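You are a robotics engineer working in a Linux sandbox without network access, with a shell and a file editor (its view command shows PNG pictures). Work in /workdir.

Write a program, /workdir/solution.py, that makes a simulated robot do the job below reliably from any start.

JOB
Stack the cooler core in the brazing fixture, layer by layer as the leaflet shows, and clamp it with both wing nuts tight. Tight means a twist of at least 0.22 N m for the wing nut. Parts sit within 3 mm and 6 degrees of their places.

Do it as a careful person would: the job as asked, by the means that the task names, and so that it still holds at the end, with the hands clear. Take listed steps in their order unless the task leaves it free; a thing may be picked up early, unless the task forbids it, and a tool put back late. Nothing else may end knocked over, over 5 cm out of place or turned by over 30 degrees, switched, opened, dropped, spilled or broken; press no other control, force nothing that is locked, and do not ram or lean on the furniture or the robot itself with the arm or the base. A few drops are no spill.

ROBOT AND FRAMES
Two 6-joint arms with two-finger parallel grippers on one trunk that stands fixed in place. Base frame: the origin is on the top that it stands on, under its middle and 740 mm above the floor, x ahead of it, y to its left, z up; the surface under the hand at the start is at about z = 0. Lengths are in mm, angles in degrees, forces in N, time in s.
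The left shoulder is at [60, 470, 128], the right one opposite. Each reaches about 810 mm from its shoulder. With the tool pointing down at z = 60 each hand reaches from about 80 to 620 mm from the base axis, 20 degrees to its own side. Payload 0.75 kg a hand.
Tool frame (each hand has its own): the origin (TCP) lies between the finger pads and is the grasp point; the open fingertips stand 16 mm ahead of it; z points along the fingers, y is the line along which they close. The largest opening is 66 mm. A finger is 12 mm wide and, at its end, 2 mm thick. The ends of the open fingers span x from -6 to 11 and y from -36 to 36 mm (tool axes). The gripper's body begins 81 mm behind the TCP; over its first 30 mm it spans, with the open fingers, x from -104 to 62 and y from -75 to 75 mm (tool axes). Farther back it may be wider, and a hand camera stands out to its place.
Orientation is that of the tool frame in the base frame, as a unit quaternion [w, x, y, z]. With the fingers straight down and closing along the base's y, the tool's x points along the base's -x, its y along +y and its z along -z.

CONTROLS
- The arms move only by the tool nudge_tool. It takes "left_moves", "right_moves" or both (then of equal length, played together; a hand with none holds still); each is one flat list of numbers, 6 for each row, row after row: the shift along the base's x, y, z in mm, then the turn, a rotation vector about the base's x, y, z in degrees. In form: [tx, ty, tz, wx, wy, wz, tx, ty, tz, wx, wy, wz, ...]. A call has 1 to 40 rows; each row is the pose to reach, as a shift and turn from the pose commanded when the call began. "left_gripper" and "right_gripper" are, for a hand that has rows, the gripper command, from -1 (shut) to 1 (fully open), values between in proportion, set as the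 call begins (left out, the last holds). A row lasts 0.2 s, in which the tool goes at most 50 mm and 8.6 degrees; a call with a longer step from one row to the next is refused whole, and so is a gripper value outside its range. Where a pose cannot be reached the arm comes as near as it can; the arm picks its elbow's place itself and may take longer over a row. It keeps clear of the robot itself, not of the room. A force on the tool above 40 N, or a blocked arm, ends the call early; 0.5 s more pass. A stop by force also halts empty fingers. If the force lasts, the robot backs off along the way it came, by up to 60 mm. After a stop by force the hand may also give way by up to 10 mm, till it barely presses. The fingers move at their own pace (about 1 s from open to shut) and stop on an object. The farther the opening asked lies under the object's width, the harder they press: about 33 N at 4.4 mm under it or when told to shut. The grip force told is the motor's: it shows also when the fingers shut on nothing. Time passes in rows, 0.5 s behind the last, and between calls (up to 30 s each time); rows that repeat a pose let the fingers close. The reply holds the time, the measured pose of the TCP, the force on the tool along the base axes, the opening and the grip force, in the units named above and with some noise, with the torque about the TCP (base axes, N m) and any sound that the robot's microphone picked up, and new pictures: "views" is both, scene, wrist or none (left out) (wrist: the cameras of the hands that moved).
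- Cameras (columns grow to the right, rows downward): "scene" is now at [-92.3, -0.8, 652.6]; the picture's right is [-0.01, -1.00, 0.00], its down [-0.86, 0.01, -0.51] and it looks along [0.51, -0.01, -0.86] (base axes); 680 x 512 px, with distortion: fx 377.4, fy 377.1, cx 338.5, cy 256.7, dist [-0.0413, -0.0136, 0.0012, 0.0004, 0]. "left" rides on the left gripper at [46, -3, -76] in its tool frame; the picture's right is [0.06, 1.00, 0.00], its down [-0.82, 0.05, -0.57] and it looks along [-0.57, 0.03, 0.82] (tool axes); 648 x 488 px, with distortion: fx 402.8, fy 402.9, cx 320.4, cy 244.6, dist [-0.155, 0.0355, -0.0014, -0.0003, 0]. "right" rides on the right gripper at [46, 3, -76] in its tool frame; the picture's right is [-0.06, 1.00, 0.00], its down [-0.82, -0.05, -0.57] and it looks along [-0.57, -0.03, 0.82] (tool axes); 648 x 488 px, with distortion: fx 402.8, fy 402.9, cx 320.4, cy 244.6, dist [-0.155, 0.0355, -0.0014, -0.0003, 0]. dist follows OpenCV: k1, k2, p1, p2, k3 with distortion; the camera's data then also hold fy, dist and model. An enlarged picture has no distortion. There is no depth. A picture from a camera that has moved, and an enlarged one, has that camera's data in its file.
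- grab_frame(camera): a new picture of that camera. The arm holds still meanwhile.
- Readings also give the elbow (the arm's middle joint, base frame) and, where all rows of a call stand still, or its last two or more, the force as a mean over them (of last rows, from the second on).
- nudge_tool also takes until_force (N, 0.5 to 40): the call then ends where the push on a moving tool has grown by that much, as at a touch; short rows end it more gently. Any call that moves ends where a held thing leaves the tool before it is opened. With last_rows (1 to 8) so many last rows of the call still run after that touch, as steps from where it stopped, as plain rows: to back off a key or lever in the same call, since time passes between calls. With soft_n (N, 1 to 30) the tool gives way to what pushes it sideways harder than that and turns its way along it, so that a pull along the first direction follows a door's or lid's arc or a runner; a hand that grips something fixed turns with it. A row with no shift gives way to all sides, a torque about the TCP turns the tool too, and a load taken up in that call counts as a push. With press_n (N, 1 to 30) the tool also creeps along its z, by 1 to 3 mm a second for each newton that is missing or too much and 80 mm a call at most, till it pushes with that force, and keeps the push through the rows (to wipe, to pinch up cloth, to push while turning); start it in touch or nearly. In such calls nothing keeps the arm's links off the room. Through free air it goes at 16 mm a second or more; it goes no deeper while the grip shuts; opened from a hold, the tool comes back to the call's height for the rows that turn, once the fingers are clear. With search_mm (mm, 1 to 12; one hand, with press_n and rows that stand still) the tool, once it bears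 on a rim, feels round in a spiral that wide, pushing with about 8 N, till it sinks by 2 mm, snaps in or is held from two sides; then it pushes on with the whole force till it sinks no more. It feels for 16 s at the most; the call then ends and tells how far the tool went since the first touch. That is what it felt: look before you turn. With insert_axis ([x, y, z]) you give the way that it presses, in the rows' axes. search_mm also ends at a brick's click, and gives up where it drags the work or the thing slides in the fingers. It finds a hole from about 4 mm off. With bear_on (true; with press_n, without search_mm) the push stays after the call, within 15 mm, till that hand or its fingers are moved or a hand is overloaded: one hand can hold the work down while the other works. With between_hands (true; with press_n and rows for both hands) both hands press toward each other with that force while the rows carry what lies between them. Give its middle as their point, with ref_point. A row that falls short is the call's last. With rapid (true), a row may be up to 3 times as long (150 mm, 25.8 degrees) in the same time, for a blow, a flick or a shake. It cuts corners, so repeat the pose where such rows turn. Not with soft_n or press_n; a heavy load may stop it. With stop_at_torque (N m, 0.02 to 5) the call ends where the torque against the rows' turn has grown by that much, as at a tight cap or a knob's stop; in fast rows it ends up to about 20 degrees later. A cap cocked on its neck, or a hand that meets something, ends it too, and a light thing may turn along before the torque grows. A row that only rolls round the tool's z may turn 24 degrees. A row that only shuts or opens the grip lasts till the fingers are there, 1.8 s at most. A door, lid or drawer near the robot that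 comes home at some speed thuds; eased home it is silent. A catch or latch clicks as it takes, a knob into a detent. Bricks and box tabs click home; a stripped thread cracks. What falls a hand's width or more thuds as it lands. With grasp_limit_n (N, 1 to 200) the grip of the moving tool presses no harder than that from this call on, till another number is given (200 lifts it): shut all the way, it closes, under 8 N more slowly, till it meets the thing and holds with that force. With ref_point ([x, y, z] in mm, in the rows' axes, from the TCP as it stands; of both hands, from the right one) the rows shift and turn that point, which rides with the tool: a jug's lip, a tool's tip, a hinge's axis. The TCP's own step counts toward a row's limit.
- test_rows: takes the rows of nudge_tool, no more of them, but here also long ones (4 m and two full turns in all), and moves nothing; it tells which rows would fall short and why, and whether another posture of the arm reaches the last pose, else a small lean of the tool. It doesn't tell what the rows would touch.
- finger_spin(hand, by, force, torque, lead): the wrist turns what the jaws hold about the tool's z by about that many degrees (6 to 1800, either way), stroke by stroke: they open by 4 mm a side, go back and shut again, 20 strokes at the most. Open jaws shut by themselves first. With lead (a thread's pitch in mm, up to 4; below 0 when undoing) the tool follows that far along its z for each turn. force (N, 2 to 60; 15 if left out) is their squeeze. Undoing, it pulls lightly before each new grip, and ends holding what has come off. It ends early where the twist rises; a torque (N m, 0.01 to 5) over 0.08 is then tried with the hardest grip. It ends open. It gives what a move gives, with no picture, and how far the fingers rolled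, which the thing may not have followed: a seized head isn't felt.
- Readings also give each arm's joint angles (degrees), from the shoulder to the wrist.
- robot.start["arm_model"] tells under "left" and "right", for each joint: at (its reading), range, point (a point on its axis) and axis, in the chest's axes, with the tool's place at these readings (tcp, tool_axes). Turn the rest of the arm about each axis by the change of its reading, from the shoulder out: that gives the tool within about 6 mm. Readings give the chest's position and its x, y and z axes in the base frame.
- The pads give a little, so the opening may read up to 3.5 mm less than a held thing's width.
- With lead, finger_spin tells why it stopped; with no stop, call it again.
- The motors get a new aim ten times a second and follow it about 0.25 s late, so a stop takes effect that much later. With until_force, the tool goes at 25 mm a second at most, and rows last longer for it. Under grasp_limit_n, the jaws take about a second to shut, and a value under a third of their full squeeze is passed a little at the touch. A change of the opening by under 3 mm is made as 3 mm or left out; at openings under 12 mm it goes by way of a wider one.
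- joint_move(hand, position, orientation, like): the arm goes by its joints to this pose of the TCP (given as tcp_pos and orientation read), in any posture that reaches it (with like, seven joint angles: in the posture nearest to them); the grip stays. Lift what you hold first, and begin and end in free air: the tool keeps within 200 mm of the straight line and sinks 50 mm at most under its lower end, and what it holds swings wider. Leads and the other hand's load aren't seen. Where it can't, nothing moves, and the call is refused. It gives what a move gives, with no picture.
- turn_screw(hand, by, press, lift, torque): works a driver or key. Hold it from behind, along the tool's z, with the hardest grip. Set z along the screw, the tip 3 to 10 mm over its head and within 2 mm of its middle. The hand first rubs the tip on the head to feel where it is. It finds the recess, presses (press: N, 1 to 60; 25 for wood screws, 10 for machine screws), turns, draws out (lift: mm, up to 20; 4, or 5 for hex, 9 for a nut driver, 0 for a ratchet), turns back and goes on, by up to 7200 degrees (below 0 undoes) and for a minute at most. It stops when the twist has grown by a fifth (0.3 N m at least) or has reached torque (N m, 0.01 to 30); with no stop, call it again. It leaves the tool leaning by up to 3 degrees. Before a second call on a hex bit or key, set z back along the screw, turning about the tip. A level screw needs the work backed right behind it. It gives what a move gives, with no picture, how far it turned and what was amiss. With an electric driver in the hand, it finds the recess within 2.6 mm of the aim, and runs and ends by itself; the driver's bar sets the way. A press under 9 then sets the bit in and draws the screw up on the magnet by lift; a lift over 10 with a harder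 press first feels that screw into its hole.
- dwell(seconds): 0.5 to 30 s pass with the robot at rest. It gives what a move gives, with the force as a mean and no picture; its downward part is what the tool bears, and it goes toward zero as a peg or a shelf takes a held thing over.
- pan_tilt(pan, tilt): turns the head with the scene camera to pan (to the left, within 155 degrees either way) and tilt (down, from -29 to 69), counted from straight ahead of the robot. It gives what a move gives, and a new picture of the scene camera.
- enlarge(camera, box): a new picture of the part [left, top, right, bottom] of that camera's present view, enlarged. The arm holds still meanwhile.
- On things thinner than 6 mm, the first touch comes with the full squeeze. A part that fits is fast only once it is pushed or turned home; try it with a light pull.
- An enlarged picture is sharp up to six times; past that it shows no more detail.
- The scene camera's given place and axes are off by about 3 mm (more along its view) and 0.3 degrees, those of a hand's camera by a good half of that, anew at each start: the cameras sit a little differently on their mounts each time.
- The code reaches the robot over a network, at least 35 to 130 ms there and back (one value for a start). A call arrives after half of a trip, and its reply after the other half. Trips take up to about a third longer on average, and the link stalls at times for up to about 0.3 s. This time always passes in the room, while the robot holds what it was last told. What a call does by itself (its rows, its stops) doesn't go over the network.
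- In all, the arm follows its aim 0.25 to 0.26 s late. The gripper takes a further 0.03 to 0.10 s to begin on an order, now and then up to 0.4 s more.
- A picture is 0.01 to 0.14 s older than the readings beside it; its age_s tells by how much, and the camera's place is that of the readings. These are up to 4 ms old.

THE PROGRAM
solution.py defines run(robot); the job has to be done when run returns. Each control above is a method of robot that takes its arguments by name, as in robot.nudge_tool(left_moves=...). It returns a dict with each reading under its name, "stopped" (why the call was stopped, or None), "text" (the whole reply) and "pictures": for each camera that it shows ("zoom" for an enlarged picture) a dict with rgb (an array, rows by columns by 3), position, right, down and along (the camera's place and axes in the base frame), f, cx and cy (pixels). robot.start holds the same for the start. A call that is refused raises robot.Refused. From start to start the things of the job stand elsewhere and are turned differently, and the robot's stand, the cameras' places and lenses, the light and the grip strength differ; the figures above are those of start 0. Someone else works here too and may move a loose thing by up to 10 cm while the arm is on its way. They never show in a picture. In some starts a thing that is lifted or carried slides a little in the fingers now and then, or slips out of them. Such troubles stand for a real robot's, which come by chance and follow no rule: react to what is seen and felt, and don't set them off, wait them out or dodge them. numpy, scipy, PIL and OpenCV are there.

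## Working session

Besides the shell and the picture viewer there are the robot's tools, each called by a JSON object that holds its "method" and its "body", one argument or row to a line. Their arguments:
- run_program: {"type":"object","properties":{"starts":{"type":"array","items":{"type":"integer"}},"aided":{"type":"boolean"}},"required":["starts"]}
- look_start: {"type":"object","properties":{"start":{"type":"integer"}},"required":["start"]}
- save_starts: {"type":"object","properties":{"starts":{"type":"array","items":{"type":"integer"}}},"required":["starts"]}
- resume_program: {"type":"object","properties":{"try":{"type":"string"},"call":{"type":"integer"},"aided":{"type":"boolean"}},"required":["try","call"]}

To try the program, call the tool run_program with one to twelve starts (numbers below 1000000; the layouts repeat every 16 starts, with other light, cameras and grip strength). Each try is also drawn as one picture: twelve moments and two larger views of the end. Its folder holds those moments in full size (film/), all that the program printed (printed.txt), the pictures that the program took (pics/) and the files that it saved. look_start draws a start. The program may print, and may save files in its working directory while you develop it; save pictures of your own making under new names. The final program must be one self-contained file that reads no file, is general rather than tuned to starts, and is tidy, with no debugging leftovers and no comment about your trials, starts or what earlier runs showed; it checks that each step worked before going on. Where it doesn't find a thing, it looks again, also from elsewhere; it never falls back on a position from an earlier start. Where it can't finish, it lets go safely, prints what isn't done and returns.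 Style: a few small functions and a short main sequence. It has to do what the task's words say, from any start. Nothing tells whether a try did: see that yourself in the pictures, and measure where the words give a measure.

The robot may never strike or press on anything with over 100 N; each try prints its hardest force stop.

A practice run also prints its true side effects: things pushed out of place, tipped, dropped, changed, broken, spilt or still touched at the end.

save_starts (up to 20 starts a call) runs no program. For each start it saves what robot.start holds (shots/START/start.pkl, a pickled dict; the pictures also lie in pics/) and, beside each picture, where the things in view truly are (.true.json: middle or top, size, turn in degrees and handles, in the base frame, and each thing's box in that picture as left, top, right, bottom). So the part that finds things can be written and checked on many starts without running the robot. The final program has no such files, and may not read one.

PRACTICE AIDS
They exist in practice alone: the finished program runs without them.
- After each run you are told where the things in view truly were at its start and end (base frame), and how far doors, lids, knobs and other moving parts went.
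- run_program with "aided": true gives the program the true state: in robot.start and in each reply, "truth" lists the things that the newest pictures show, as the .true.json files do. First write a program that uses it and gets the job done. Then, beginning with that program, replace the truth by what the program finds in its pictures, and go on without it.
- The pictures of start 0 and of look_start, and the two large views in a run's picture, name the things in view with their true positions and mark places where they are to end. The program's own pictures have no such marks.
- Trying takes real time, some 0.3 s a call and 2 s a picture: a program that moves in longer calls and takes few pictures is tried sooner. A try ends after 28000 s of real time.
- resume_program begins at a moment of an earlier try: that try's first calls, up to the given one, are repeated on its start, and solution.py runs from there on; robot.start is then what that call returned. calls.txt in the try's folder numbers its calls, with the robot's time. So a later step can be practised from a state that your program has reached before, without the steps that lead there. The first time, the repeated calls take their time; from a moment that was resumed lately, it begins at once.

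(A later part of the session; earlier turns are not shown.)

```bash
cd /workdir; wc -l src/*; cat src/10_geometry* src/20_shapes* src/50_arm* src/60_bench*
```

```text
   90 src/10_geometry.py
  140 src/20_shapes.py
  222 src/30_vision.py
  227 src/40_survey.py
   97 src/45_hunt.py
  329 src/50_arm.py
  238 src/60_bench.py
  306 src/70_handling.py
   98 src/80_nuts.py
   71 src/90_main.py
 1818 total
"""Stacks the cooler core in the brazing fixture and clamps it with the two wing nuts.

Things are found by fitting their edges in the pictures. The head camera maps the table; the hand
cameras tie each arm's joint readings to that map. Lengths are in mm, angles in degrees.
"""
from collections import namedtuple
from copy import copy
from itertools import product, takewhile

import cv2
import numpy as np
from scipy.optimize import minimize
from scipy.spatial import ConvexHull
from scipy.spatial.transform import Rotation


class Trouble(Exception):
    """A step did not work out."""


# ---------------------------------------------------------------- poses

def frame(shift=(0, 0, 0), turn=(0, 0, 0)):
    """A 4 x 4 pose from a shift and a rotation vector."""
    pose = np.eye(4)
    pose[:3, :3] = cv2.Rodrigues(np.radians(np.asarray(turn, float)))[0]
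    pose[:3, 3] = shift
    return pose


def flat(x=0, y=0, z=0, yaw=0):
    return frame((x, y, z), (0, 0, yaw))


def moved(pose, step):
    """The pose after a shift and turn along its own axes."""
    return pose @ frame(step[:3], step[3:6])


def inverse(pose):
    back = np.eye(4)
    back[:3, :3] = pose[:3, :3].T
    back[:3, 3] = -pose[:3, :3].T @ pose[:3, 3]
    return back


def apply(pose, points):
    return np.asarray(points) @ pose[:3, :3].T + pose[:3, 3]


def turn_of(matrix):
    return Rotation.from_matrix(matrix[:3, :3]).as_rotvec(degrees=True)


def yaw_of(pose):
    return np.degrees(np.arctan2(pose[1, 0], pose[0, 0]))


def step_between(start, end):
    """The shift and turn, along the start's own axes, that leads to the end."""
    change = inverse(start) @ end
    return np.r_[change[:3, 3], turn_of(change)]


def row_between(start, end):
    """The shift and turn, along the base's axes, that leads from start to end."""
    return np.r_[end[:3, 3] - start[:3, 3], turn_of(end[:3, :3] @ start[:3, :3].T)]


def from_axes(axes, position):
    pose = frame(position)
    pose[:3, :3] = Rotation.from_matrix(np.transpose(axes)).as_matrix()
    return pose


def spread(*sigmas):
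    return np.diag(np.square(np.hstack(sigmas).astype(float)))


def raised(pose, height):
    return frame((0, 0, height)) @ pose


def lies_flat(pose):
    return pose[..., 2, 2] > np.cos(np.radians(1.5))


def first(entry):
    return entry[0]


# ---------------------------------------------------------------- the things of the job

class Shape:
    """Convex bodies, and the rims of holes in them, in a thing's own frame."""

    def __init__(self, *bodies, rims=()):
        self.bodies, self.planes, edges = bodies, [], []
        for points in bodies:
            hull = ConvexHull(points)
            faces = hull.equations
            self.planes.append(np.unique(faces.round(5), axis=0))
            for i, k in np.ndindex(hull.neighbors.shape):
                j = hull.neighbors[i, k]
                if i < j and faces[i, :3] @ faces[j, :3] < 0.9999:
                    edges.append((*points[np.delete(hull.simplices[i], k)], faces[i], faces[j]))
        for rim in rims:
            top = np.array([0, 0, 1, -rim[0, 2]])
            edges += [(a, b, top, -top) for a, b in zip(rim, np.roll(rim, 1, axis=0))]
        self.starts, self.ends, self.left, self.right = map(np.array, zip(*edges))
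        self.sharp = (self.left[:, :3] * self.right[:, :3]).sum(1) < 0.7
        self.lengths = np.linalg.norm(self.ends - self.starts, axis=1)
        self.points = np.vstack(bodies)
        self.middles = np.array([(body.min(0) + body.max(0)) / 2 for body in bodies])
        self.radii = np.array([np.linalg.norm(np.ptp(body, axis=0)) / 2 for body in bodies])

    def shown(self, eyes):
        """Which edges show to an eye (x, y, z, 1), or to each of several."""
        return self.bordering(eyes) | ((eyes @ self.left.T > 0) & self.sharp)

    def bordering(self, eyes):
        return (eyes @ self.left.T > 0) ^ (eyes @ self.right.T > 0)

    def along_edges(self, edges, step):
        """Evenly spaced points on some of the edges, with their directions and their edges."""
        total = np.cumsum(self.lengths[edges])
        at = np.arange(step / 2, self.lengths[edges].sum(), step)
        number = np.searchsorted(total, at)
        edge = edges[number]
        along = (self.ends - self.starts)[edge] / self.lengths[edge, None]
        return self.ends[edge] + along * (at - total[number])[:, None], along, edge

    def outline(self, eye, step):
        return self.along_edges(np.flatnonzero(self.shown(np.r_[eye, 1])), step)[:2]

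    def hides(self, eye, points):
        """Which of the points lie behind the shape, seen from the eye."""
        rays = points - eye
        lengths = np.linalg.norm(rays, axis=1)
        offsets = self.middles - eye
        near = (offsets ** 2).sum(1) - (rays / lengths[:, None] @ offsets.T) ** 2 < self.radii ** 2
        hidden = np.zeros(len(points), bool)
        for planes, mine in zip(self.planes, near.T):
            if mine.any():
                slope = rays[mine] @ planes[:, :3].T + 1e-9
                cut = -(planes @ np.r_[eye, 1] + 0.2) / slope
                enter = np.where(slope < 0, cut, 0).max(1)
                leave = np.where(slope > 0, cut, 9).min(1)
                hidden[mine] |= (enter < leave) & (enter < 1 - 0.5 / lengths[mine])
        return hidden


def block(length, width, height):
    return np.array(list(product((-length / 2, length / 2), (-width / 2, width / 2), (0, height))))


def circle(x, y, z, radius):
    angles = np.linspace(0, 2 * np.pi, 16, endpoint=False)
    return np.c_[x + radius * np.cos(angles), y + radius * np.sin(angles), np.full(16, z)]


def post(x, y, *rings):
    """A round body through rings of (height, radius)."""
    return np.vstack([circle(x, y, z, radius) for z, radius in rings])


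STUD_X, STUD_TOP, PIN_TOP, BASE_TOP, RACK_TOP = 84.75, 93.4, 62.7, 12.0, 12.0
SIZES = {
    'fixture': (220, 100, BASE_TOP), 'thick plate': (160, 54, 5), 'thin sheet': (160, 54, 1.5),
    'wide fin': (139, 54, 10), 'narrow fin': (160, 33, 10), 'short bar': (10, 54, 10),
    'long bar': (160, 10, 10), 'graphite block': (160, 54, 10), 'pressure bar': (200, 28, 10),
    'wing nut': (17, 40, 20),
}
GRIPS = {  # the fingertips' height above the underside, and the squeeze and the weight in N
    'thick plate': (-4.5, 200, 1.15), 'thin sheet': (-7, 12, 0.35), 'wide fin': (1.5, 12, 0.3),
    'narrow fin': (3, 12, 0.2), 'short bar': (1.5, 25, 0.15), 'long bar': (4.5, 200, 0.4),
    'graphite block': (1.5, 25, 1.5), 'pressure bar': (1.5, 200, 4.3), 'wing nut': (4, 12, 0.2),
}
ON_RACK = ('thick plate', 'thin sheet')
CRESTS = {'wide fin': (0, 30), 'narrow fin': (1, 8)}  # the axis across them, and their number
WING = [(6.2, 2.9), (12.5, 2.9), (20, 13.1), (18.6, 19.2), (12.4, 19.2), (6.2, 10.6)]
SHAPES = {kind: Shape(block(*size)) for kind, size in SIZES.items()} | {
    'fixture': Shape(
        block(*SIZES['fixture']),
        *[post(x, y, (BASE_TOP, 4), (PIN_TOP - 5, 4), (PIN_TOP, 2.1))
          for x, y in product((-52, 52), (-31.75, 31.75))],
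        *[post(x, 0, (BASE_TOP, 4), (STUD_TOP - 1.5, 4), (STUD_TOP, 2.9)) for x in (-STUD_X, STUD_X)]),
    'wide fin': Shape(block(133.6, 54, 10)),
    'narrow fin': Shape(block(160, 28.4, 10)),
    'short bar': Shape(block(9.6, 53.6, 9.6) + (0, 0, 0.2)),
    'long bar': Shape(block(159.5, 9.5, 9.5) + (0, 0, 0.25)),
    'pressure bar': Shape(block(*SIZES['pressure bar']), rims=[circle(x, 0, 10, 4.8) for x in (-STUD_X, STUD_X)]),
    'wing nut': Shape(
        post(0, 0, (0, 9.3), (10.6, 7.6)),
        *[np.array([(x, side * y, z) for y, z in WING for x in (-1.9, 1.9)]) for side in (-1, 1)],
        rims=[circle(0, 0, 10.6, 4.45)]),
}
TIP = np.array([4.1, 0, 15.6])
FINGER = np.array([(-1.05, 0, 15.6), (-21.2, 5.65, -41), (-1.05, 0.1, 15.6), (-21.2, 29.5, -41),
                   (9.25, 0, 15.6), (19.5, 5.65, -41), (9.25, 0.1, 15.6), (19.6, 29.5, -41)])
KNUCKLE = np.array(list(product((-24, 29), (5.6, 45), (-42, -62))))
HAND_CAMERA = np.array(list(product((34, 62), (-15, 15), (-68, -81))))
HAND_RAIL = np.array(list(product((-29, 29), (-70, 70), (-66, -130))))
HAND_BODY = np.array(list(product((-104, 62), (-75, 75), (-81, -160))))


def on_jaws(points, gap):
    """A finger's points, which count from its inner face, for both jaws in the tool's frame."""
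    return [(points + (0, gap / 2, 0)) * (1, side, 1) for side in (-1, 1)]


class Thing:
    """A thing of the job. Its frame lies in the middle of its underside, and the jaws close along its y."""

    def __init__(self, kind, pose):
        self.kind, self.pose = kind, pose
        self.sure, self.astray, self.stacked, self.home = kind not in ON_RACK, False, False, pose

    @property
    def shape(self):
        return SHAPES[self.kind]

    @property
    def size(self):
        return SIZES[self.kind]

    @property
    def weight(self):
        return GRIPS[self.kind][2]


# ---------------------------------------------------------------- the arms

DOWN = frame(turn=(0, 180, 0))
JOINTS = [0, 1, 3, 4, 5, 6]
WAIST, SHOULDER, ELBOW, ROLL, PITCH, SPIN = range(6)
FULL_GAP = 66.0
SCATTER = np.array([0.06, 0.12, 0.08, 0.08, 0.08, 0.08])
STIFFNESS = np.array([150, 150, 150, 20, 20, 20])  # N m a radian
FIRST_DOUBT = spread(1.5, 1.5, 1.5, 2.5, 2.5, 2, [3] * 3, [1.5] * 3, [0.2] * 3)


def pointing_down(x, y, z, yaw=0, lean=0):
    return flat(x, y, z, yaw) @ DOWN @ frame(turn=(0, lean, 0))


class Chain:
    """An arm's links, as its model tells them."""

    def __init__(self, model, chest):
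        self.zero, self.limits, self.axes = (np.array(model[key])[JOINTS] for key in ('at', 'range', 'axis'))
        self.limits[ELBOW, 0] = 19
        self.axes /= np.linalg.norm(self.axes, axis=1, keepdims=True)
        self.pivots = np.array(model['point'])[JOINTS] + chest
        self.tool = from_axes(model['tool_axes'], np.add(model['tcp'], chest))
        self.sense = np.sign(self.axes[SPIN] @ self.tool[:3, 2])

    def motion(self, joints):
        """The tool's pose, and its shift and turn along the base's axes for a degree of each joint."""
        pose, axes, pivots = np.eye(4), [], []
        for axis, pivot, angle in zip(self.axes, self.pivots, joints - self.zero):
            axes.append(pose[:3, :3] @ axis)
            pivots.append(apply(pose, pivot))
            link = frame(turn=axis * angle)
            link[:3, 3] = pivot - link[:3, :3] @ pivot
            pose = pose @ link
        pose = pose @ self.tool
        return pose, np.c_[np.radians(np.cross(axes, pose[:3, 3] - pivots)), axes].T

    def pose(self, joints):
        return self.motion(joints)[0]

    def solve(self, pose, joints=None):
        """The joints for a pose, next to the given ones or else with the elbow up; None if out of reach."""
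        if joints is None:
            bearing = pose[:3, 3] - self.pivots[WAIST]
            joints = np.array([np.degrees(np.arctan2(bearing[1], bearing[0])) * self.axes[WAIST, 2], 10, 80, 0, 80, 0])
            start = self.pose(joints)
            joints[SPIN] = step_between(start, pose)[5] * self.sense
        for _ in range(25):
            now, slopes = self.motion(joints)
            step = np.linalg.solve(slopes.T @ slopes + 1e-4 * np.eye(6), slopes.T @ row_between(now, pose))
            joints = joints + step * min(1, 25 / (np.abs(step).max() + 1e-9))
            if np.abs(step).max() < 1e-3:
                return joints
        return None


class Arm:
    """One arm with its gripper and camera. Its poses are the true ones, in the head camera's map.

    The errors of its readings are six joint offsets, a shift of its foot and six of the camera's mount.
    A joint rests anywhere between two lags behind its aim, and moves only once the aim has passed one.
    """

    def __init__(self, robot, hand):
        self.robot, self.hand, self.side = robot, hand, 1 if hand == 'left' else -1
        self.chain = Chain(robot.start['arm_model'][hand], robot.start['chest position'])
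        self.errors, self.doubt = np.zeros(15), FIRST_DOUBT
        self.lags = np.array([(-0.12, 0.18), (-0.05, 0.55), (0, 0.75), (-0.12, 0.2), (-0.2, 0.15), (-0.15, 0.2)])
        self.held, self.hold, self.grip, self.halted, self.asked = None, None, None, False, {}
        self.read(robot.start)
        self.aim = self.joints
        self.mount = inverse(self.chain.tool) @ View(robot.start['pictures'][hand]).pose

    def read(self, reply):
        self.reply, self.gap = reply, reply[f'{self.hand}_finger_gap']
        told = frame(reply[f'{self.hand}_tcp_pos'])
        told[:3, :3] = Rotation.from_quat(np.roll(reply[f'{self.hand}_orientation'], -1)).as_matrix()
        joints = np.array(reply[f'{self.hand}_joint angles'])[JOINTS]
        pose, slopes = self.chain.motion(joints)
        self.joints = joints + np.linalg.solve(slopes.T @ slopes + np.eye(6), slopes.T @ row_between(pose, told))

    def pose_at(self, joints, errors=None):
        errors = self.errors if errors is None else errors
        return frame(errors[6:9]) @ self.chain.pose(joints + errors[:6])

    @property
    def pose(self):
        return self.pose_at(self.joints)

    def joints_for(self, pose, near=None, spare=1):
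        """The readings at which the tool truly has that pose; None if it can't, with some degrees to spare."""
        joints = self.chain.solve(frame(-self.errors[6:9]) @ pose, None if near is None else near + self.errors[:6])
        if joints is None:
            return None
        joints -= self.errors[:6]
        if near is None:
            joints[SPIN] = (joints[SPIN] + 180) % 360 - 180
        room = np.minimum(joints - self.chain.limits[:, 0], self.chain.limits[:, 1] - joints)
        return joints if (room > spare).all() else None

    def need(self, pose, near=None):
        joints = self.joints_for(pose, near)
        if joints is None:
            raise Trouble(f'the {self.hand} arm does not reach {pose[:3, 3].round()}')
        return joints

    # ------------------------------------------------------------ moving

    def sag(self, joints):
        """How far each joint yields to a weight of 1 N on the tool."""
        return -np.degrees(np.degrees(self.chain.motion(joints)[1][2]) / 1000 / STIFFNESS)

    def strain(self, joints, weight):
        """The torque on the shoulder, in N m, from the arm itself and a weight on the tool."""
        own = np.sin(np.radians(joints[SHOULDER] + np.array([11.3, joints[ELBOW]]))) @ (6.8, 4.15)
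        return own + weight * np.radians(self.sag(joints)[SHOULDER]) * STIFFNESS[SHOULDER]

    def lags_at(self, joints):
        """How far each joint rests behind its aim after a turn up and down; both grow with the load."""
        carried = self.sag(joints) * (self.held.weight if self.held else 0)
< truncated lines 365-543 >
...e)], prior, search(view, scene, prior, (8, 5, 3)))
        if fit.quality() > 0.5:
            self.errors[9:], self.doubt[9:, 9:] = fit.x, fit.covariance + spread([0.15] * 3, [0.02] * 3)
        return fit.quality() > 0.5

    def take_bearings(self, things):
        """Compares a picture with the map and corrects the errors by it. Tells whether they matched."""
        view = self.picture()
        back = inverse(view.pose)
        slopes = np.array([step_between(view.pose, self.pose_at(self.joints, errors) @ self.camera(errors)) / 0.01
                           for errors in self.errors + np.eye(15) / 100]).T
        prior = slopes @ self.doubt @ slopes.T + spread([0.4] * 3, [0.08] * 3)
        marks = [(t.shape, back @ t.pose, 0 if 'fin' in t.kind else 1) for t in things]

        def scene(x):
            undo = inverse(frame(x[:3], x[3:]))
            return [(shape, undo @ pose, weight) for shape, pose, weight in marks]
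        fit = Fit([(view, scene)], prior, search(view, scene, prior))
        if fit.quality() > 0.6:
            gain = self.doubt @ slopes.T @ np.linalg.inv(prior)
            self.errors = self.errors + gain @ fit.x
            self.doubt = self.doubt - gain @ (prior - fit.covariance) @ gain.T
        return fit.quality() > 0.6


def eased(count):
    """Shares of a way, from just past 0 to 1, that begin and end slowly."""
    return (1 - np.cos(np.linspace(0, np.pi, max(count, 1) + 1)[1:])) / 2



# ---------------------------------------------------------------- the bench, and where a hand fits

TRAVEL_HEIGHT, LOOK_HEIGHT = 140, 30
MOST_STRAIN = 11.8  # N m that a shoulder surely lifts
SPARE = np.array([7, 7, 1, 7, 7, 7])  # degrees that a plan leaves to each joint's limit
HALF_TURN = flat(yaw=180)


def both_ways(pose):
    return pose, pose @ HALF_TURN


def lattice(corners, spacing):
    """Points all through a body that is given by its eight corners."""
    points = np.reshape(corners, (2, 2, 2, 3)).astype(float)
    for axis in range(3):
        ends = np.moveaxis(points, axis, 0)
        count = int(np.linalg.norm(ends[1] - ends[0], axis=-1).max() / spacing[axis]) + 2
        points = np.moveaxis(np.linspace(ends[0], ends[1], count), 0, axis)
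    return points.reshape(-1, 3)


FINGER_POINTS = np.vstack([lattice(FINGER, (6, 6, 3)), lattice(KNUCKLE, (7, 7, 30))])
BODY_POINTS = np.vstack([lattice(HAND_CAMERA, (7, 7, 30)), lattice(HAND_BODY, (8, 8, 90))])


class Hold:
    """A way to grip a thing: the tool's pose in its frame, the width between the jaws, and what it costs."""

    def __init__(self, kind, offset, lean, roll=0, shallow=False, crosswise=False, leeway=12):
        self.width = SIZES[kind][not crosswise]
        self.opening = min(self.width + (8 if kind == 'narrow fin' else 14), FULL_GAP)
        roll *= np.degrees(np.arcsin(7.5 / self.opening))
        height = (4.3 if roll else -2 if shallow else GRIPS[kind][0]) + 5.15 * abs(np.sin(np.radians(lean)))
        self.pose = (flat(yaw=90 * crosswise) @ frame((offset, 0, height), (roll, 0, 0))
                     @ pointing_down(0, 0, 0, 0, lean) @ frame(-TIP))
        self.cost = (lean / 10) ** 2 + (offset / leeway) ** 2 + 6 * bool(roll) + 2 * shallow + crosswise


def holds(thing, rough, sliding):
    """The holds that suit the fixture, or also rougher ones that only serve to bring a thing nearer; cheapest first."""
    kind, farthest = thing.kind, 70 if sliding else 60 if rough and (thing.astray or thing.weight < 0.5) else 20
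    leeway = 40 if sliding else 7 if kind == 'pressure bar' else 12 if farthest == 20 else 20
    offsets = {'wing nut': [0], 'short bar': [-3, 3]}.get(kind, np.linspace(-farthest, farthest, 7 if farthest == 60 else 5))
    leans = range(-40, 41, 5) if rough else [0] if kind == 'wing nut' else range(-25, 26, 5)
    rolls = (0, -1, 1) if rough and kind not in ON_RACK else [0]
    found = [Hold(kind, *choice, leeway=leeway) for choice in product(offsets, leans, rolls, {False, kind in ON_RACK})]
    if rough and kind == 'short bar':
        found += [Hold(kind, offset, lean, crosswise=True) for offset, lean in product((0, -18, 18), leans)]
    return sorted(found, key=lambda hold: hold.cost)


Plan = namedtuple('Plan', 'cost thing arm hold start end sliding', defaults=[None] * 6)


class Bench:
    """The robot, the things of the job, and a map of how high everything stands."""

    def __init__(self, robot):
        self.robot, self.arms = robot, [Arm(robot, hand) for hand in ('left', 'right')]
        self.head, self.things, self.fixture, self.frame, self.before = None, [], None, None, None
        self.unknown, self.room = np.zeros(MAP_SIZE), np.full(MAP_SIZE, np.inf)

    def set_up(self):
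        """Maps the table and ties both arms to that map."""
        for arm in self.arms:
            arm.park()
            if not any(arm.find_mount(picture) for picture in arm.first_pictures()):
                raise Trouble(f'the {arm.hand} camera does not show its fingers')
        self.head, self.things, self.fixture = Head(self.robot), [], None
        views = self.head.tiles()
        self.head.level(views, take_stock(TopView(views), []))
        self.survey(views)
        if 'fixture' in missing(self.things):
            raise Trouble('the fixture is not to be seen')
        self.fixture = next(thing for thing in self.things if thing.kind == 'fixture')
        if self.fixture.pose[0, 1] < 0:
            self.fixture.pose = self.fixture.pose @ HALF_TURN
        self.frame = apply(self.fixture.pose, self.fixture.shape.points)
        locate(self.close_up(), self.fixture, spread(1, 1, 0.3, 0.05, 0.05, 0.5))
        for arm in self.arms:
            self.calibrate(arm)

    def survey(self, views=None):
        """Maps the table anew with both arms out of the way."""
        for arm in self.arms:
            arm.park()
        top = TopView(views or self.head.tiles())
        self.things = take_stock(top, [thing for thing in self.things if thing.stacked or thing.astray
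                                       or thing is self.fixture or top.likeness(thing.kind, thing.pose) > 0.6])
        self.unknown = np.minimum(grown(top.tallest_unknown(), 2), np.maximum(self.unknown, 25 if self.fixture else 200))
        self.room = cv2.distanceTransform((np.maximum(self.unknown, self.heights()) < 100).astype(np.uint8),
                                          cv2.DIST_L2, 5)

    def look_around(self):
        """Looks from above, with the hands' cameras, for the things that the head does not show."""
        for arm in self.arms:
            for x, y, yaw in ((200, 330, 0), (420, 400, 0), (480, 150, 0), (250, 30, 0), (330, 300, -180)):
                pose = pointing_down(x, y * arm.side, 220, yaw * arm.side, 15)
                if missing(self.things) and arm.joints_for(pose, spare=SPARE) is not None:
                    arm.travel(pose)
                    take_stock(TopView([arm.picture()]), self.things)
            arm.park()

    def close_up(self):
        return self.head.close_up(apply(self.fixture.pose, self.fixture.shape.points))

    def overview(self):
        """The table and the fixture, in the same two pictures each time. Notes where the fixture has got to."""
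        for arm in self.arms:
            arm.park()
        views, seen = [self.head.picture(), self.head.close_up(self.frame)], copy(self.fixture)
        if locate(views[1], seen, spread(8, 8, 0.05, 0.02, 0.02, 4), self.stack()) is None:
            raise Trouble('the fixture is not where it was')
        shift = seen.pose @ inverse(self.fixture.pose)
        if np.linalg.norm(step_between(self.fixture.pose, seen.pose) * (1, 1, 0, 0, 0, 1.5)) > 1.2:
            for thing in (self.fixture, *self.stack()):
                thing.pose = shift @ thing.pose
        return views

    def calibrate(self, arm):
        """Lets an arm take its bearings from several sides."""
        (x, y), side = self.fixture.pose[:2, 3], arm.side
        matched = 0
        for place in [(x, y + 130 * side, 230, -90 * side, 0), (x + 140, 200 * side, 200, 0, 0),
                      (x + 30, 330 * side, 180, -90 * side, -15), (x, y + 50 * side, 150, -90 * side, 10),
                      (x + 120, 170 * side, 160, -150 * side, 0), (x + 170, 280 * side, 160, -40 * side, 15)]:
            if arm.joints_for(pointing_down(*place), spare=SPARE) is not None:
                arm.travel(pointing_down(*place))
                matched += arm.take_bearings(self.landmarks())
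        arm.park()
        if matched < 3:
            raise Trouble(f'the {arm.hand} arm did not find its bearings')

    def landmarks(self):
        return [thing for thing in self.things if thing.sure and not thing.astray]

    def stack(self):
        return [thing for thing in self.things if thing.stacked]

    def loose(self, kind):
        """The things of a kind that are yet to be stacked; only those that got away, if there are any."""
        things = [thing for thing in self.things if thing.kind == kind and not thing.stacked]
        return [thing for thing in things if thing.astray] or things

    def heights(self, without=None, sunk=8):
        """The map of the robot and the known things. The base and the stack are sunk, as the fingers touch their tops."""
        bodies, base = [post(x, y, ring) for x, y, rings in ROBOT for ring in rings], SHAPES['fixture'].bodies[0]
        for thing in self.things:
            if thing is not without:
                bodies += [apply(raised(thing.pose, -sunk * (thing.stacked or body is base)), body)
                           for body in thing.shape.bodies]
        heights = np.zeros(MAP_SIZE, np.float32)
        for body in sorted(bodies, key=lambda body: body[:, 2].max()):
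            paint(heights, body, body[:, 2].max())
        return grown(heights, 2 if sunk else 0)

    def hover(self, arm, pose):
        """The nearest pose at travelling height, within reach, where the hand has room to turn."""
        shifts = np.array([(x, y, TRAVEL_HEIGHT - pose[2, 3]) for x, y in product(range(-200, 201, 10), repeat=2)])
        poses = np.repeat(pose[None], len(shifts), 0)
        poses[:, :3, 3] += shifts
        fine = (arm.stretch(poses) < 590) & (self.room[cells(poses[:, :3, 3] - 90 * pose[:3, 2])] > 135)
        return poses[np.argmin(np.linalg.norm(shifts, axis=1) + 1e3 * ~fine)]

    def overhang(self, hold, place):
        """A fine for fingers that stand over the fin beside a short bar's place."""
        bar, finger = apply(inverse(self.fixture.pose), [place[:3, 3], apply(place @ hold.pose, TIP - (0, 0, 9))])
        return 5 * max(0, 77.5 - abs(finger[0])) * (np.hypot(abs(bar[0]) - 75, bar[1]) < 2)

    def effort(self, arm, hold, place, rise, heights, weight):
        """What it costs an arm to come down on a place with a weight, the last part straight; inf if it can't."""
        pose = place @ hold.pose
        high = raised(pose, rise)
        if max(arm.stretch(pose), arm.stretch(high)) > 603:
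            return np.inf
        hover = self.hover(arm, high)
        postures = [arm.joints_for(p, spare=SPARE) for p in (pose, high, hover)]
        if (any(joints is None or arm.strain(joints, weight) > MOST_STRAIN for joints in postures)
                or np.ptp(postures, axis=0).max() > 100):
            return np.inf
        hand = np.vstack([BODY_POINTS, *on_jaws(FINGER_POINTS, hold.opening)])
        way = [apply(high, hand) + share * (hover - high)[:3, 3] for share in np.linspace(0, 1, 6)]
        points = np.array([apply(pose, hand), *way])
        known, unknown = (ground[cells(points)] > np.maximum(points[..., 2] - 3, 0)
                          for ground in (heights, self.unknown))
        if known[:, :len(BODY_POINTS)].any() or points[0, :, 2].min() < -3.5 or points[0, :len(BODY_POINTS), 2].min() < 5:
            return np.inf
        for x, y, rings in ROBOT:
            inward = np.r_[(x, y) - apply(pose, (0, 0, -75))[:2], 0]
            distance = np.linalg.norm(inward)
            if distance < rings[0][1] + 100 and arm.meets_body([hover, *frame(inward * 6 / distance) @ [high, pose]]):
                return np.inf
        straight = max(0, 45 - min(joints[ELBOW] for joints in postures[:2])) / 15
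        return straight ** 2 + self.overhang(hold, place) + 30 * known.any() + known.sum() + 4 * unknown.any() + unknown.sum() / 50

    def plan(self, thing, start, goal, rise=LOOK_HEIGHT, rough=False, sliding=False):
        """The cheapest way to carry or slide a thing between two poses."""
        best, heights, weight = Plan(np.inf), self.heights(without=thing), 0 if sliding else thing.weight
        for hold, arm in product(holds(thing, rough, sliding), self.arms):
            if hold.cost >= best.cost:
                break
            starts = [(self.effort(arm, hold, pose, LOOK_HEIGHT, heights, weight), pose) for pose in both_ways(start)]
            if hold.cost + min(map(first, starts)) < best.cost:
                ends = [(self.effort(arm, hold, pose, rise, heights, weight), pose) for pose in both_ways(goal)]
                for (taking, taken), (leaving, left) in (zip if sliding else product)(starts, ends):
                    best = min(best, Plan(hold.cost + taking + leaving, thing, arm, hold, taken, left, sliding), key=first)
        return best

    def bare(self, thing, margin):
        """A test of whether a thing would have bare table round it at a pose."""
        taken = grown(np.uint8(np.maximum(self.unknown, self.heights(without=thing)) > 0), margin)
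        outline = lattice(block(*thing.size), (10, 10, 99))
        return lambda pose: not taken[cells(apply(pose, outline))].any()

    def free_spots(self, thing):
        """Bare places on the table for a thing, those that both arms reach best coming first."""
        spots = [flat(x, y, 0, yaw) for x, y, yaw in product(range(160, 480, 20), range(-300, 301, 20), (0, 45, 90, 135))]
        return sorted(filter(self.bare(thing, 16), spots), key=lambda spot: max(arm.stretch(spot @ DOWN) for arm in self.arms))

    def slides(self, thing):
        """Places to which a thing can be slid over bare table, as near to each arm as may be."""
        bare, spots = self.bare(thing, 6), []
        for step in circle(0, 0, 0, 10):
            spots += takewhile(bare, (frame(step * count) @ thing.pose for count in range(1, 21)))
        return [spot for arm in self.arms
                for spot in sorted(spots, key=lambda spot: max(arm.stretch(spot @ DOWN), 440))[:9:4]]

    def relays(self, thing):
        """Plans that only bring a thing to a handier place."""
        if thing.weight > 2:
            yield from (self.plan(thing, thing.pose, spot, rough=True, sliding=True) for spot in self.slides(thing))
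        if thing.astray:
            yield self.plan(thing, thing.pose, thing.home, rough=True)
        if thing.kind != 'thin sheet':
            yield from (self.plan(thing, thing.pose, spot, rough=True) for spot in self.free_spots(thing)[:40:5])
```

```bash
cd /workdir; cat src/70_handling*
```

```text
# ---------------------------------------------------------------- taking, carrying and leaving things

def approach(bench, arm, pose):
    """Brings a hand to travelling height near a pose, with the other arm out of the way."""
    for other in bench.arms:
        if other is not arm:
            other.park()
    arm.travel(bench.hover(arm, pose))


def lower(arm, goal, pace=8, within=2, slack=3.5, push=0, **options):
    """Goes down to a pose, bearing down harder while that brings it nearer; it may end up to slack mm above it.

    Gives the push that it took to get there.
    """
    short = np.inf
    for _ in range(4):
        arm.glide(goal, pace, push=push, **options)
        before, short = short, arm.pose[2, 3] - goal[2, 3]
        if short < within:
            return push
        blocked = push > 2 and before - short < 0.7
        push += short / -(arm.chain.motion(arm.joints)[1][2] @ arm.sag(arm.joints))
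        if blocked or push > 8:
            break
    if short > max(within + 1.5, slack):
        raise Trouble(f'the {arm.hand} hand met something {short:.0f} mm too early')
    return 0


def rise(bench, arm, height):
    """Goes straight up as far as the arm reaches, to that height at most, and then to travelling height."""
    for lift in np.arange(height - arm.pose[2, 3], 3, -5):
        if arm.joints_for(raised(arm.pose, lift), arm.joints) is not None:
            arm.glide(raised(arm.pose, lift), 15)
            break
    hover = bench.hover(arm, arm.pose)
    if arm.joints_for(hover, arm.joints) is None:
        hover = pointing_down(*hover[:3, 3], yaw_of(hover @ DOWN))
    arm.glide(hover)
    if arm.halted:
        arm.jump(arm.aim)


def look_at(bench, arm, thing, hold):
    """Brings the open hand close over a thing, and gives the thing as the hand's camera sees it."""
    approach(bench, arm, raised(thing.pose @ hold.pose, LOOK_HEIGHT))
    arm.take_bearings(bench.landmarks())
    seen, others = copy(thing), [other for other in bench.things if other is not thing]
    doubt = spread(4, 4, 1 if thing.sure else 3, 0.3, 0.3, 3) if lies_flat(thing.pose) else ASTRAY
    for _ in range(3):
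        aimed = seen.pose
        lower(arm, raised(aimed @ hold.pose, LOOK_HEIGHT), 25, 6, **arm.jaws(FULL_GAP))
        if locate(arm.picture(), seen, doubt, others) is None:
            raise Trouble(f'the {thing.kind} is not where it was')
        if np.abs(step_between(aimed, seen.pose)[[0, 1, 5]]).max() < 4:
            break
    return seen


def sort_plates(bench):
    """Tells the thick plates from the thin sheets by how high their tops lie on the rack."""
    if set(ON_RACK) & set(missing(bench.things)):
        raise Trouble('one of the plates is not to be seen')
    plates, tops = [thing for thing in bench.things if thing.kind in ON_RACK], []
    for plate in plates:
        plan = bench.plan(plate, plate.pose, plate.pose)
        if plan.arm is None:
            raise Trouble('no arm reaches one of the plates')
        plate.pose = plan.start
        seen = look_at(bench, plan.arm, plate, plan.hold)
        tops.append(seen.pose[2, 3] + seen.size[2])
        plate.pose = flat(*seen.pose[:2, 3], RACK_TOP, yaw_of(seen.pose))
        rise(bench, plan.arm, 0)
    for kind, k in zip(sorted(plate.kind for plate in plates), np.argsort(tops)[::-1]):
        plates[k].kind, plates[k].sure = kind, True
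    bench.before = bench.overview()


def take(bench, plan):
    """Grips a thing; the jaws centre and square it."""
    thing, arm, hold = plan.thing, plan.arm, plan.hold
    thing.pose = plan.start
    goal = look_at(bench, arm, thing, hold).pose @ hold.pose
    arm.glide(raised(goal, 18), **arm.jaws(hold.opening))
    lower(arm, goal, slack=7 if thing.kind in ON_RACK else 4)
    arm.trim(raised(goal, max(arm.pose[2, 3] - goal[2, 3], 0)), 1, 3, push=0)
    arm.set_gap(0, grasp_limit_n=GRIPS[thing.kind][1])
    if not -6 < arm.gap - hold.width < 2:
        raise Trouble(f'the jaws closed to {arm.gap:.0f} mm on the {thing.kind}')
    arm.hold, arm.grip = hold, moved(np.eye(4), step_between(arm.pose, goal) * (1, 0, 1, 0, 1, 0)) @ inverse(hold.pose)
    if plan.sliding:
        arm.glide(raised(plan.end @ inverse(arm.grip), 1), 10, push=0)
    for view in bench.before if not thing.astray else ():
        view.cover(apply(inverse(view.pose) @ thing.pose, thing.shape.points), 3)
    arm.held, thing.astray = thing, False


def check_grip(arm):
    """Measures by the hand's camera how the held thing sits in the fingers. Gives the view and the doubt left."""
    thing, view = arm.held, arm.picture()
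    thing.pose = arm.pose @ arm.grip
    closer = copy(view)
    closer.open = view.open | (thing.kind == 'short bar')  # its ends, at the fingers, tell how far off it is
    doubt = locate(closer, thing, spread(3, 1, 2, 0.7, 3, 0.7), must_tell=[int(thing.size[0] > 100)])
    if doubt is None:
        raise Trouble(f'the {thing.kind} does not show between the fingers')
    arm.grip = inverse(arm.pose) @ thing.pose
    return view, doubt


def check_aim(bench, arm):
    """Measures the held thing against the fixture: a long one from the head, a short one from the hand."""
    thing, error = arm.held, spread([0.8] * 3, [0.15] * 3)
    if thing.kind in CRESTS:
        seen = Thing(thing.kind, arm.pose @ arm.grip)
        locate(arm.hide_in(bench.close_up()), seen, spread(3, 1.5, 1, 1, 1, 1.5))
        arm.grip = arm.grip @ flat(x=step_between(arm.pose @ arm.grip, seen.pose)[0])
        return
    view, doubt = check_grip(arm)
    if thing.size[0] > 100:
        locate(arm.hide_in(bench.close_up()), thing, doubt + error)
    else:
        seen = Thing('fixture', bench.fixture.pose)
        locate(view, seen, error, [thing, *bench.stack()])
        thing.pose = bench.fixture.pose @ inverse(seen.pose) @ thing.pose
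    arm.grip = inverse(arm.pose) @ thing.pose


def let_go(bench, arm, height):
    """Stops pushing, opens the fingers a little and draws the hand away upward."""
    arm.follow([arm.joints], push=arm.held.weight / 2)
    thing, arm.held = arm.held, None
    thing.pose = arm.pose @ arm.grip
    arm.set_gap(arm.gap + 11)
    rise(bench, arm, height)


def set_down(bench, arm, spot, sliding=False):
    """Leaves the held thing on the table or the rack."""
    thing, goal = arm.held, spot @ inverse(arm.grip)
    if not sliding:
        approach(bench, arm, raised(goal, LOOK_HEIGHT))
        lower(arm, raised(goal, LOOK_HEIGHT), 25, 6)
        lower(arm, goal, slack=20)
    let_go(bench, arm, goal[2, 3] + LOOK_HEIGHT)
    thing.pose = thing.home = flat(*thing.pose[:2, 3], spot[2, 3], yaw_of(thing.pose))


def put_back(bench, arm):
    """Leaves the held thing where it came from, or else on a free spot."""
    thing, heights = arm.held, bench.heights(without=arm.held)
    spots = [pose for spot in (thing.home, *bench.free_spots(thing)[:100:5]) for pose in both_ways(spot)]
    set_down(bench, arm, min(spots, key=lambda spot: max(bench.effort(arm, arm.hold, spot, LOOK_HEIGHT, heights, 0), 8)))


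def track_down(bench, thing):
    """Finds a thing that got away: roughly by what has changed in the head's pictures, then from a hand as well."""
    evidence, ground = [changes(*pair) for pair in zip(bench.overview(), bench.before)], bench.heights(thing, 0)
    middle = hunt(thing, evidence, ground, thing.pose[:3, 3], 100)[:3, 3]
    views = [bench.head.close_up(middle + block(1, 1, 0) * (max(thing.size) + 40))]
    arm = min(bench.arms, key=lambda arm: arm.stretch(frame(middle) @ DOWN))
    for yaw in (-50, -140):
        approach(bench, arm, flat(*middle, yaw * arm.side) @ pointing_down(-60, 0, 0))
        views.append(arm.picture())
    pose = hunt(thing, evidence + [features(view, thing) for view in views], ground, middle, 40)
    others = [(other.shape, other.pose, 0) for other in bench.things if other is not thing]

    def scene(view):
        return lambda x: [(shape, inverse(view.pose) @ place, weight)
                          for shape, place, weight in [(thing.shape, moved(pose, x), 1), *others]]
    fit = Fit([(view, scene(view)) for view in views], spread(1, 1, 0.5, 0.1, 0.1, 1) if lies_flat(pose) else ASTRAY / 4)
    if fit.quality() < 0.45:
        raise Trouble(f'the {thing.kind} is not to be found')
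    thing.pose = pose if thing.kind in CRESTS else moved(pose, fit.x)


def fetch(bench, kind, goal, clearance):
    """Takes the handiest thing of a kind in a grip that suits the goal, by way of another spot if need be.

    Gives the arm, and the goal turned the way round that suits it.
    """
    if not bench.loose(kind):
        raise Trouble(f'no {kind} is to be seen')
    direct = plan = min((bench.plan(thing, thing.pose, goal, clearance) for thing in bench.loose(kind)), key=first)
    for relay in (relay for thing in bench.loose(kind) if direct.cost > 5 for relay in bench.relays(thing)):
        if relay.cost + 4 < plan.cost:
            cost = relay.cost + 4 + bench.plan(relay.thing, relay.end, goal, clearance).cost
            plan = min(plan, relay._replace(cost=cost), key=first)
    if plan.arm is None:
        raise Trouble(f'no arm can bring the {kind} to its place')
    take(bench, plan)
    if not plan.sliding:
        rise(bench, plan.arm, plan.arm.pose[2, 3] + LOOK_HEIGHT)
    if plan is direct:
        return plan.arm, plan.end
    set_down(bench, plan.arm, plan.end, plan.sliding)
    return fetch(bench, kind, goal, clearance)


# ---------------------------------------------------------------- the stack

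Part = namedtuple('Part', 'kind place way', defaults=[(0, 0), [(0, 0, 0)]])  # in the fixture's frame, on its layer

# First a bar, then the fin, which is brought up to it, then the other bar into the room that is left.
WIDE = [Part('short bar', (75, 0), [(74.5, 0, 1)]),
        Part('wide fin', (1, 0), [(-5.6, 0, 2), (3.5, 0, 1)]),
        Part('short bar', (-75, 0), [(-74.2, 0, 14), (-77.5, 0, 12), (-77, 0, 3), (-75.5, 0, 1)])]
NARROW = [Part('long bar', (0, 22), [(0, 21.5, 1)]),
          Part('narrow fin', (0, -7.5), [(0, -7.5, 0.5)]),
          Part('long bar', (0, -22), [(0, -21.2, 15), (0, -22.8, 12), (0, -22.5, 1)])]
PLATE, SHEET = [Part('thick plate')], [Part('thin sheet')]
WIGGLE = [(0, 0, 0), (1.5, 0, 0), (0, 1.5, 0), (-1.5, 0, 0), (0, -1.5, 0), (0, 0, 0)]  # off the studs' shoulders
LAYERS = [PLATE, WIDE, SHEET, NARROW, SHEET, WIDE, PLATE, [Part('graphite block')], [Part('pressure bar', way=WIGGLE)]]


def line_up(bench, arm, pose):
    """Brings the held thing to a pose just over the studs, and makes sure by the cameras that it is there."""
    approach(bench, arm, pose @ inverse(arm.grip))
    if arm.held.kind not in CRESTS:
        check_grip(arm)
    arm.reach(pose @ inverse(arm.grip))
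    for _ in range(4):
        check_aim(bench, arm)
        error = step_between(pose, arm.pose @ arm.grip)
        arm.trim(pose @ inverse(arm.grip))
        if np.abs(error[[0, 1, 5]] * (1, 1, 1.5)).max() < 1.2:
            return
    raise Trouble(f'the {arm.held.kind} does not come to rest over its place')


def lies_at(thing, place):
    """Whether a thing's pose, either way round, is as near to its place as the cameras can tell."""
    limits = [4.5 if length <= 10 else 2.8 for length in thing.size[:2]] + [2.5, 6, 3, 4]
    if thing.kind in CRESTS:
        limits[1] = 8
    return any((np.abs(step_between(place, pose)) < limits).all() for pose in both_ways(thing.pose))


def point_at(bench, thing, place, shifts):
    """Leads shut fingers, turned as if to grip a thing at a place, through some shifts from there. Gives the arm."""
    plan, push = bench.plan(thing, place, place), 0
    if plan.arm is None:
        raise Trouble(f'no arm reaches the {thing.kind} in the fixture')
    poses = [frame(place[:3, :3] @ shift) @ plan.start @ plan.hold.pose for shift in shifts]
    approach(bench, plan.arm, poses[0])
    lower(plan.arm, poses[0], 25, 6, **plan.arm.jaws(0))
    for pose in poses[1:]:
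        push = lower(plan.arm, pose, 4, slack=5, push=push)
    return plan.arm


def push_fin_home(bench, level):
    """Pushes the narrow fin up to the first long bar."""
    fin = next(thing for thing in bench.stack() if thing.kind == 'narrow fin')
    middle = bench.fixture.pose @ flat(0, 0, level + 1)
    arm = point_at(bench, fin, middle, [(0, -34, 20), (0, -34, 0), (0, -25, 0), (0, -16.5, 0), (0, -22, 2)])
    rise(bench, arm, STUD_TOP + 25)
    fin.pose = middle @ flat(0, 1, -1)


def drag_bar(bench, bar, place):
    """Draws a long bar lengthwise to its place with the fingertips on its top."""
    arm = point_at(bench, bar, place, [(0, 0, 25), (0, 0, 9)])
    arm.glide(raised(arm.pose, -3.5), 2, push=3)
    arm.trim(frame(-step_between(place, bar.pose)[0] * place[:3, 0]) @ arm.pose, 0.5, push=3)
    rise(bench, arm, STUD_TOP + 25)


def lay_in(bench, part, level):
    """Brings a part and lowers it, along the points of its way, onto the layer whose top is at that level."""
    crowded = part is NARROW[-1]  # the fin leaves no room for a finger, so the bar drops the last bit
    if crowded:
        push_fin_home(bench, level)
    planned = bench.fixture.pose @ flat(*part.way[0][:2], level + 4 - min(GRIPS[part.kind][0], 0))
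    arm, entry = fetch(bench, part.kind, planned, STUD_TOP + 1 - level)
    thing, turn, push = arm.held, inverse(planned) @ entry, 0
    line_up(bench, arm, raised(entry, STUD_TOP + 1 - level))
    lowest = max(0, (9.7 if crowded else 0.7) - apply(inverse(arm.grip), FINGER[[0, 4]])[:, 2].min())
    for count, (x, y, z) in enumerate(part.way):
        pose = bench.fixture.pose @ flat(x, y, level + max(z, lowest)) @ turn @ inverse(arm.grip)
        push = lower(arm, pose, 3 if count else 8, slack=3.5 if crowded else 5.5, push=push)
        if part.kind in ('short bar', 'long bar') and count in (0, len(part.way) - 1):
            arm.trim(pose, 0.8, 3, push=push)
    let_go(bench, arm, STUD_TOP + 25)
    return thing


def stack_part(bench, part, level):
    """Lays a part in its place and checks by the head camera that it lies there, unless it has dropped right into it."""
    spot = flat(*part.place, level)
    dropped_in = next((thing for thing in bench.loose(part.kind) if lies_at(thing, bench.fixture.pose @ spot)), None)
    thing = dropped_in or lay_in(bench, part, level)
    thing.astray, thing.pose = True, bench.fixture.pose @ spot
    for drags_left in range(3 * (part.kind == 'long bar'), -1, -1):
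        views, screens = bench.overview(), [*bench.stack(), bench.fixture]
        place = bench.fixture.pose @ spot
        shows = locate(views[1], thing, spread(2 + drags_left, 2, 1, 1, 1, 1.5), screens) is not None
        if not (drags_left and shows and abs(step_between(place, thing.pose)[0]) > 1.8):
            break
        drag_bar(bench, thing, place)
    if not (dropped_in or shows and lies_at(thing, place)):
        raise Trouble(f'the {part.kind} does not lie in its place')
    bench.before, thing.pose, thing.stacked, thing.astray = views, place, True, False
```

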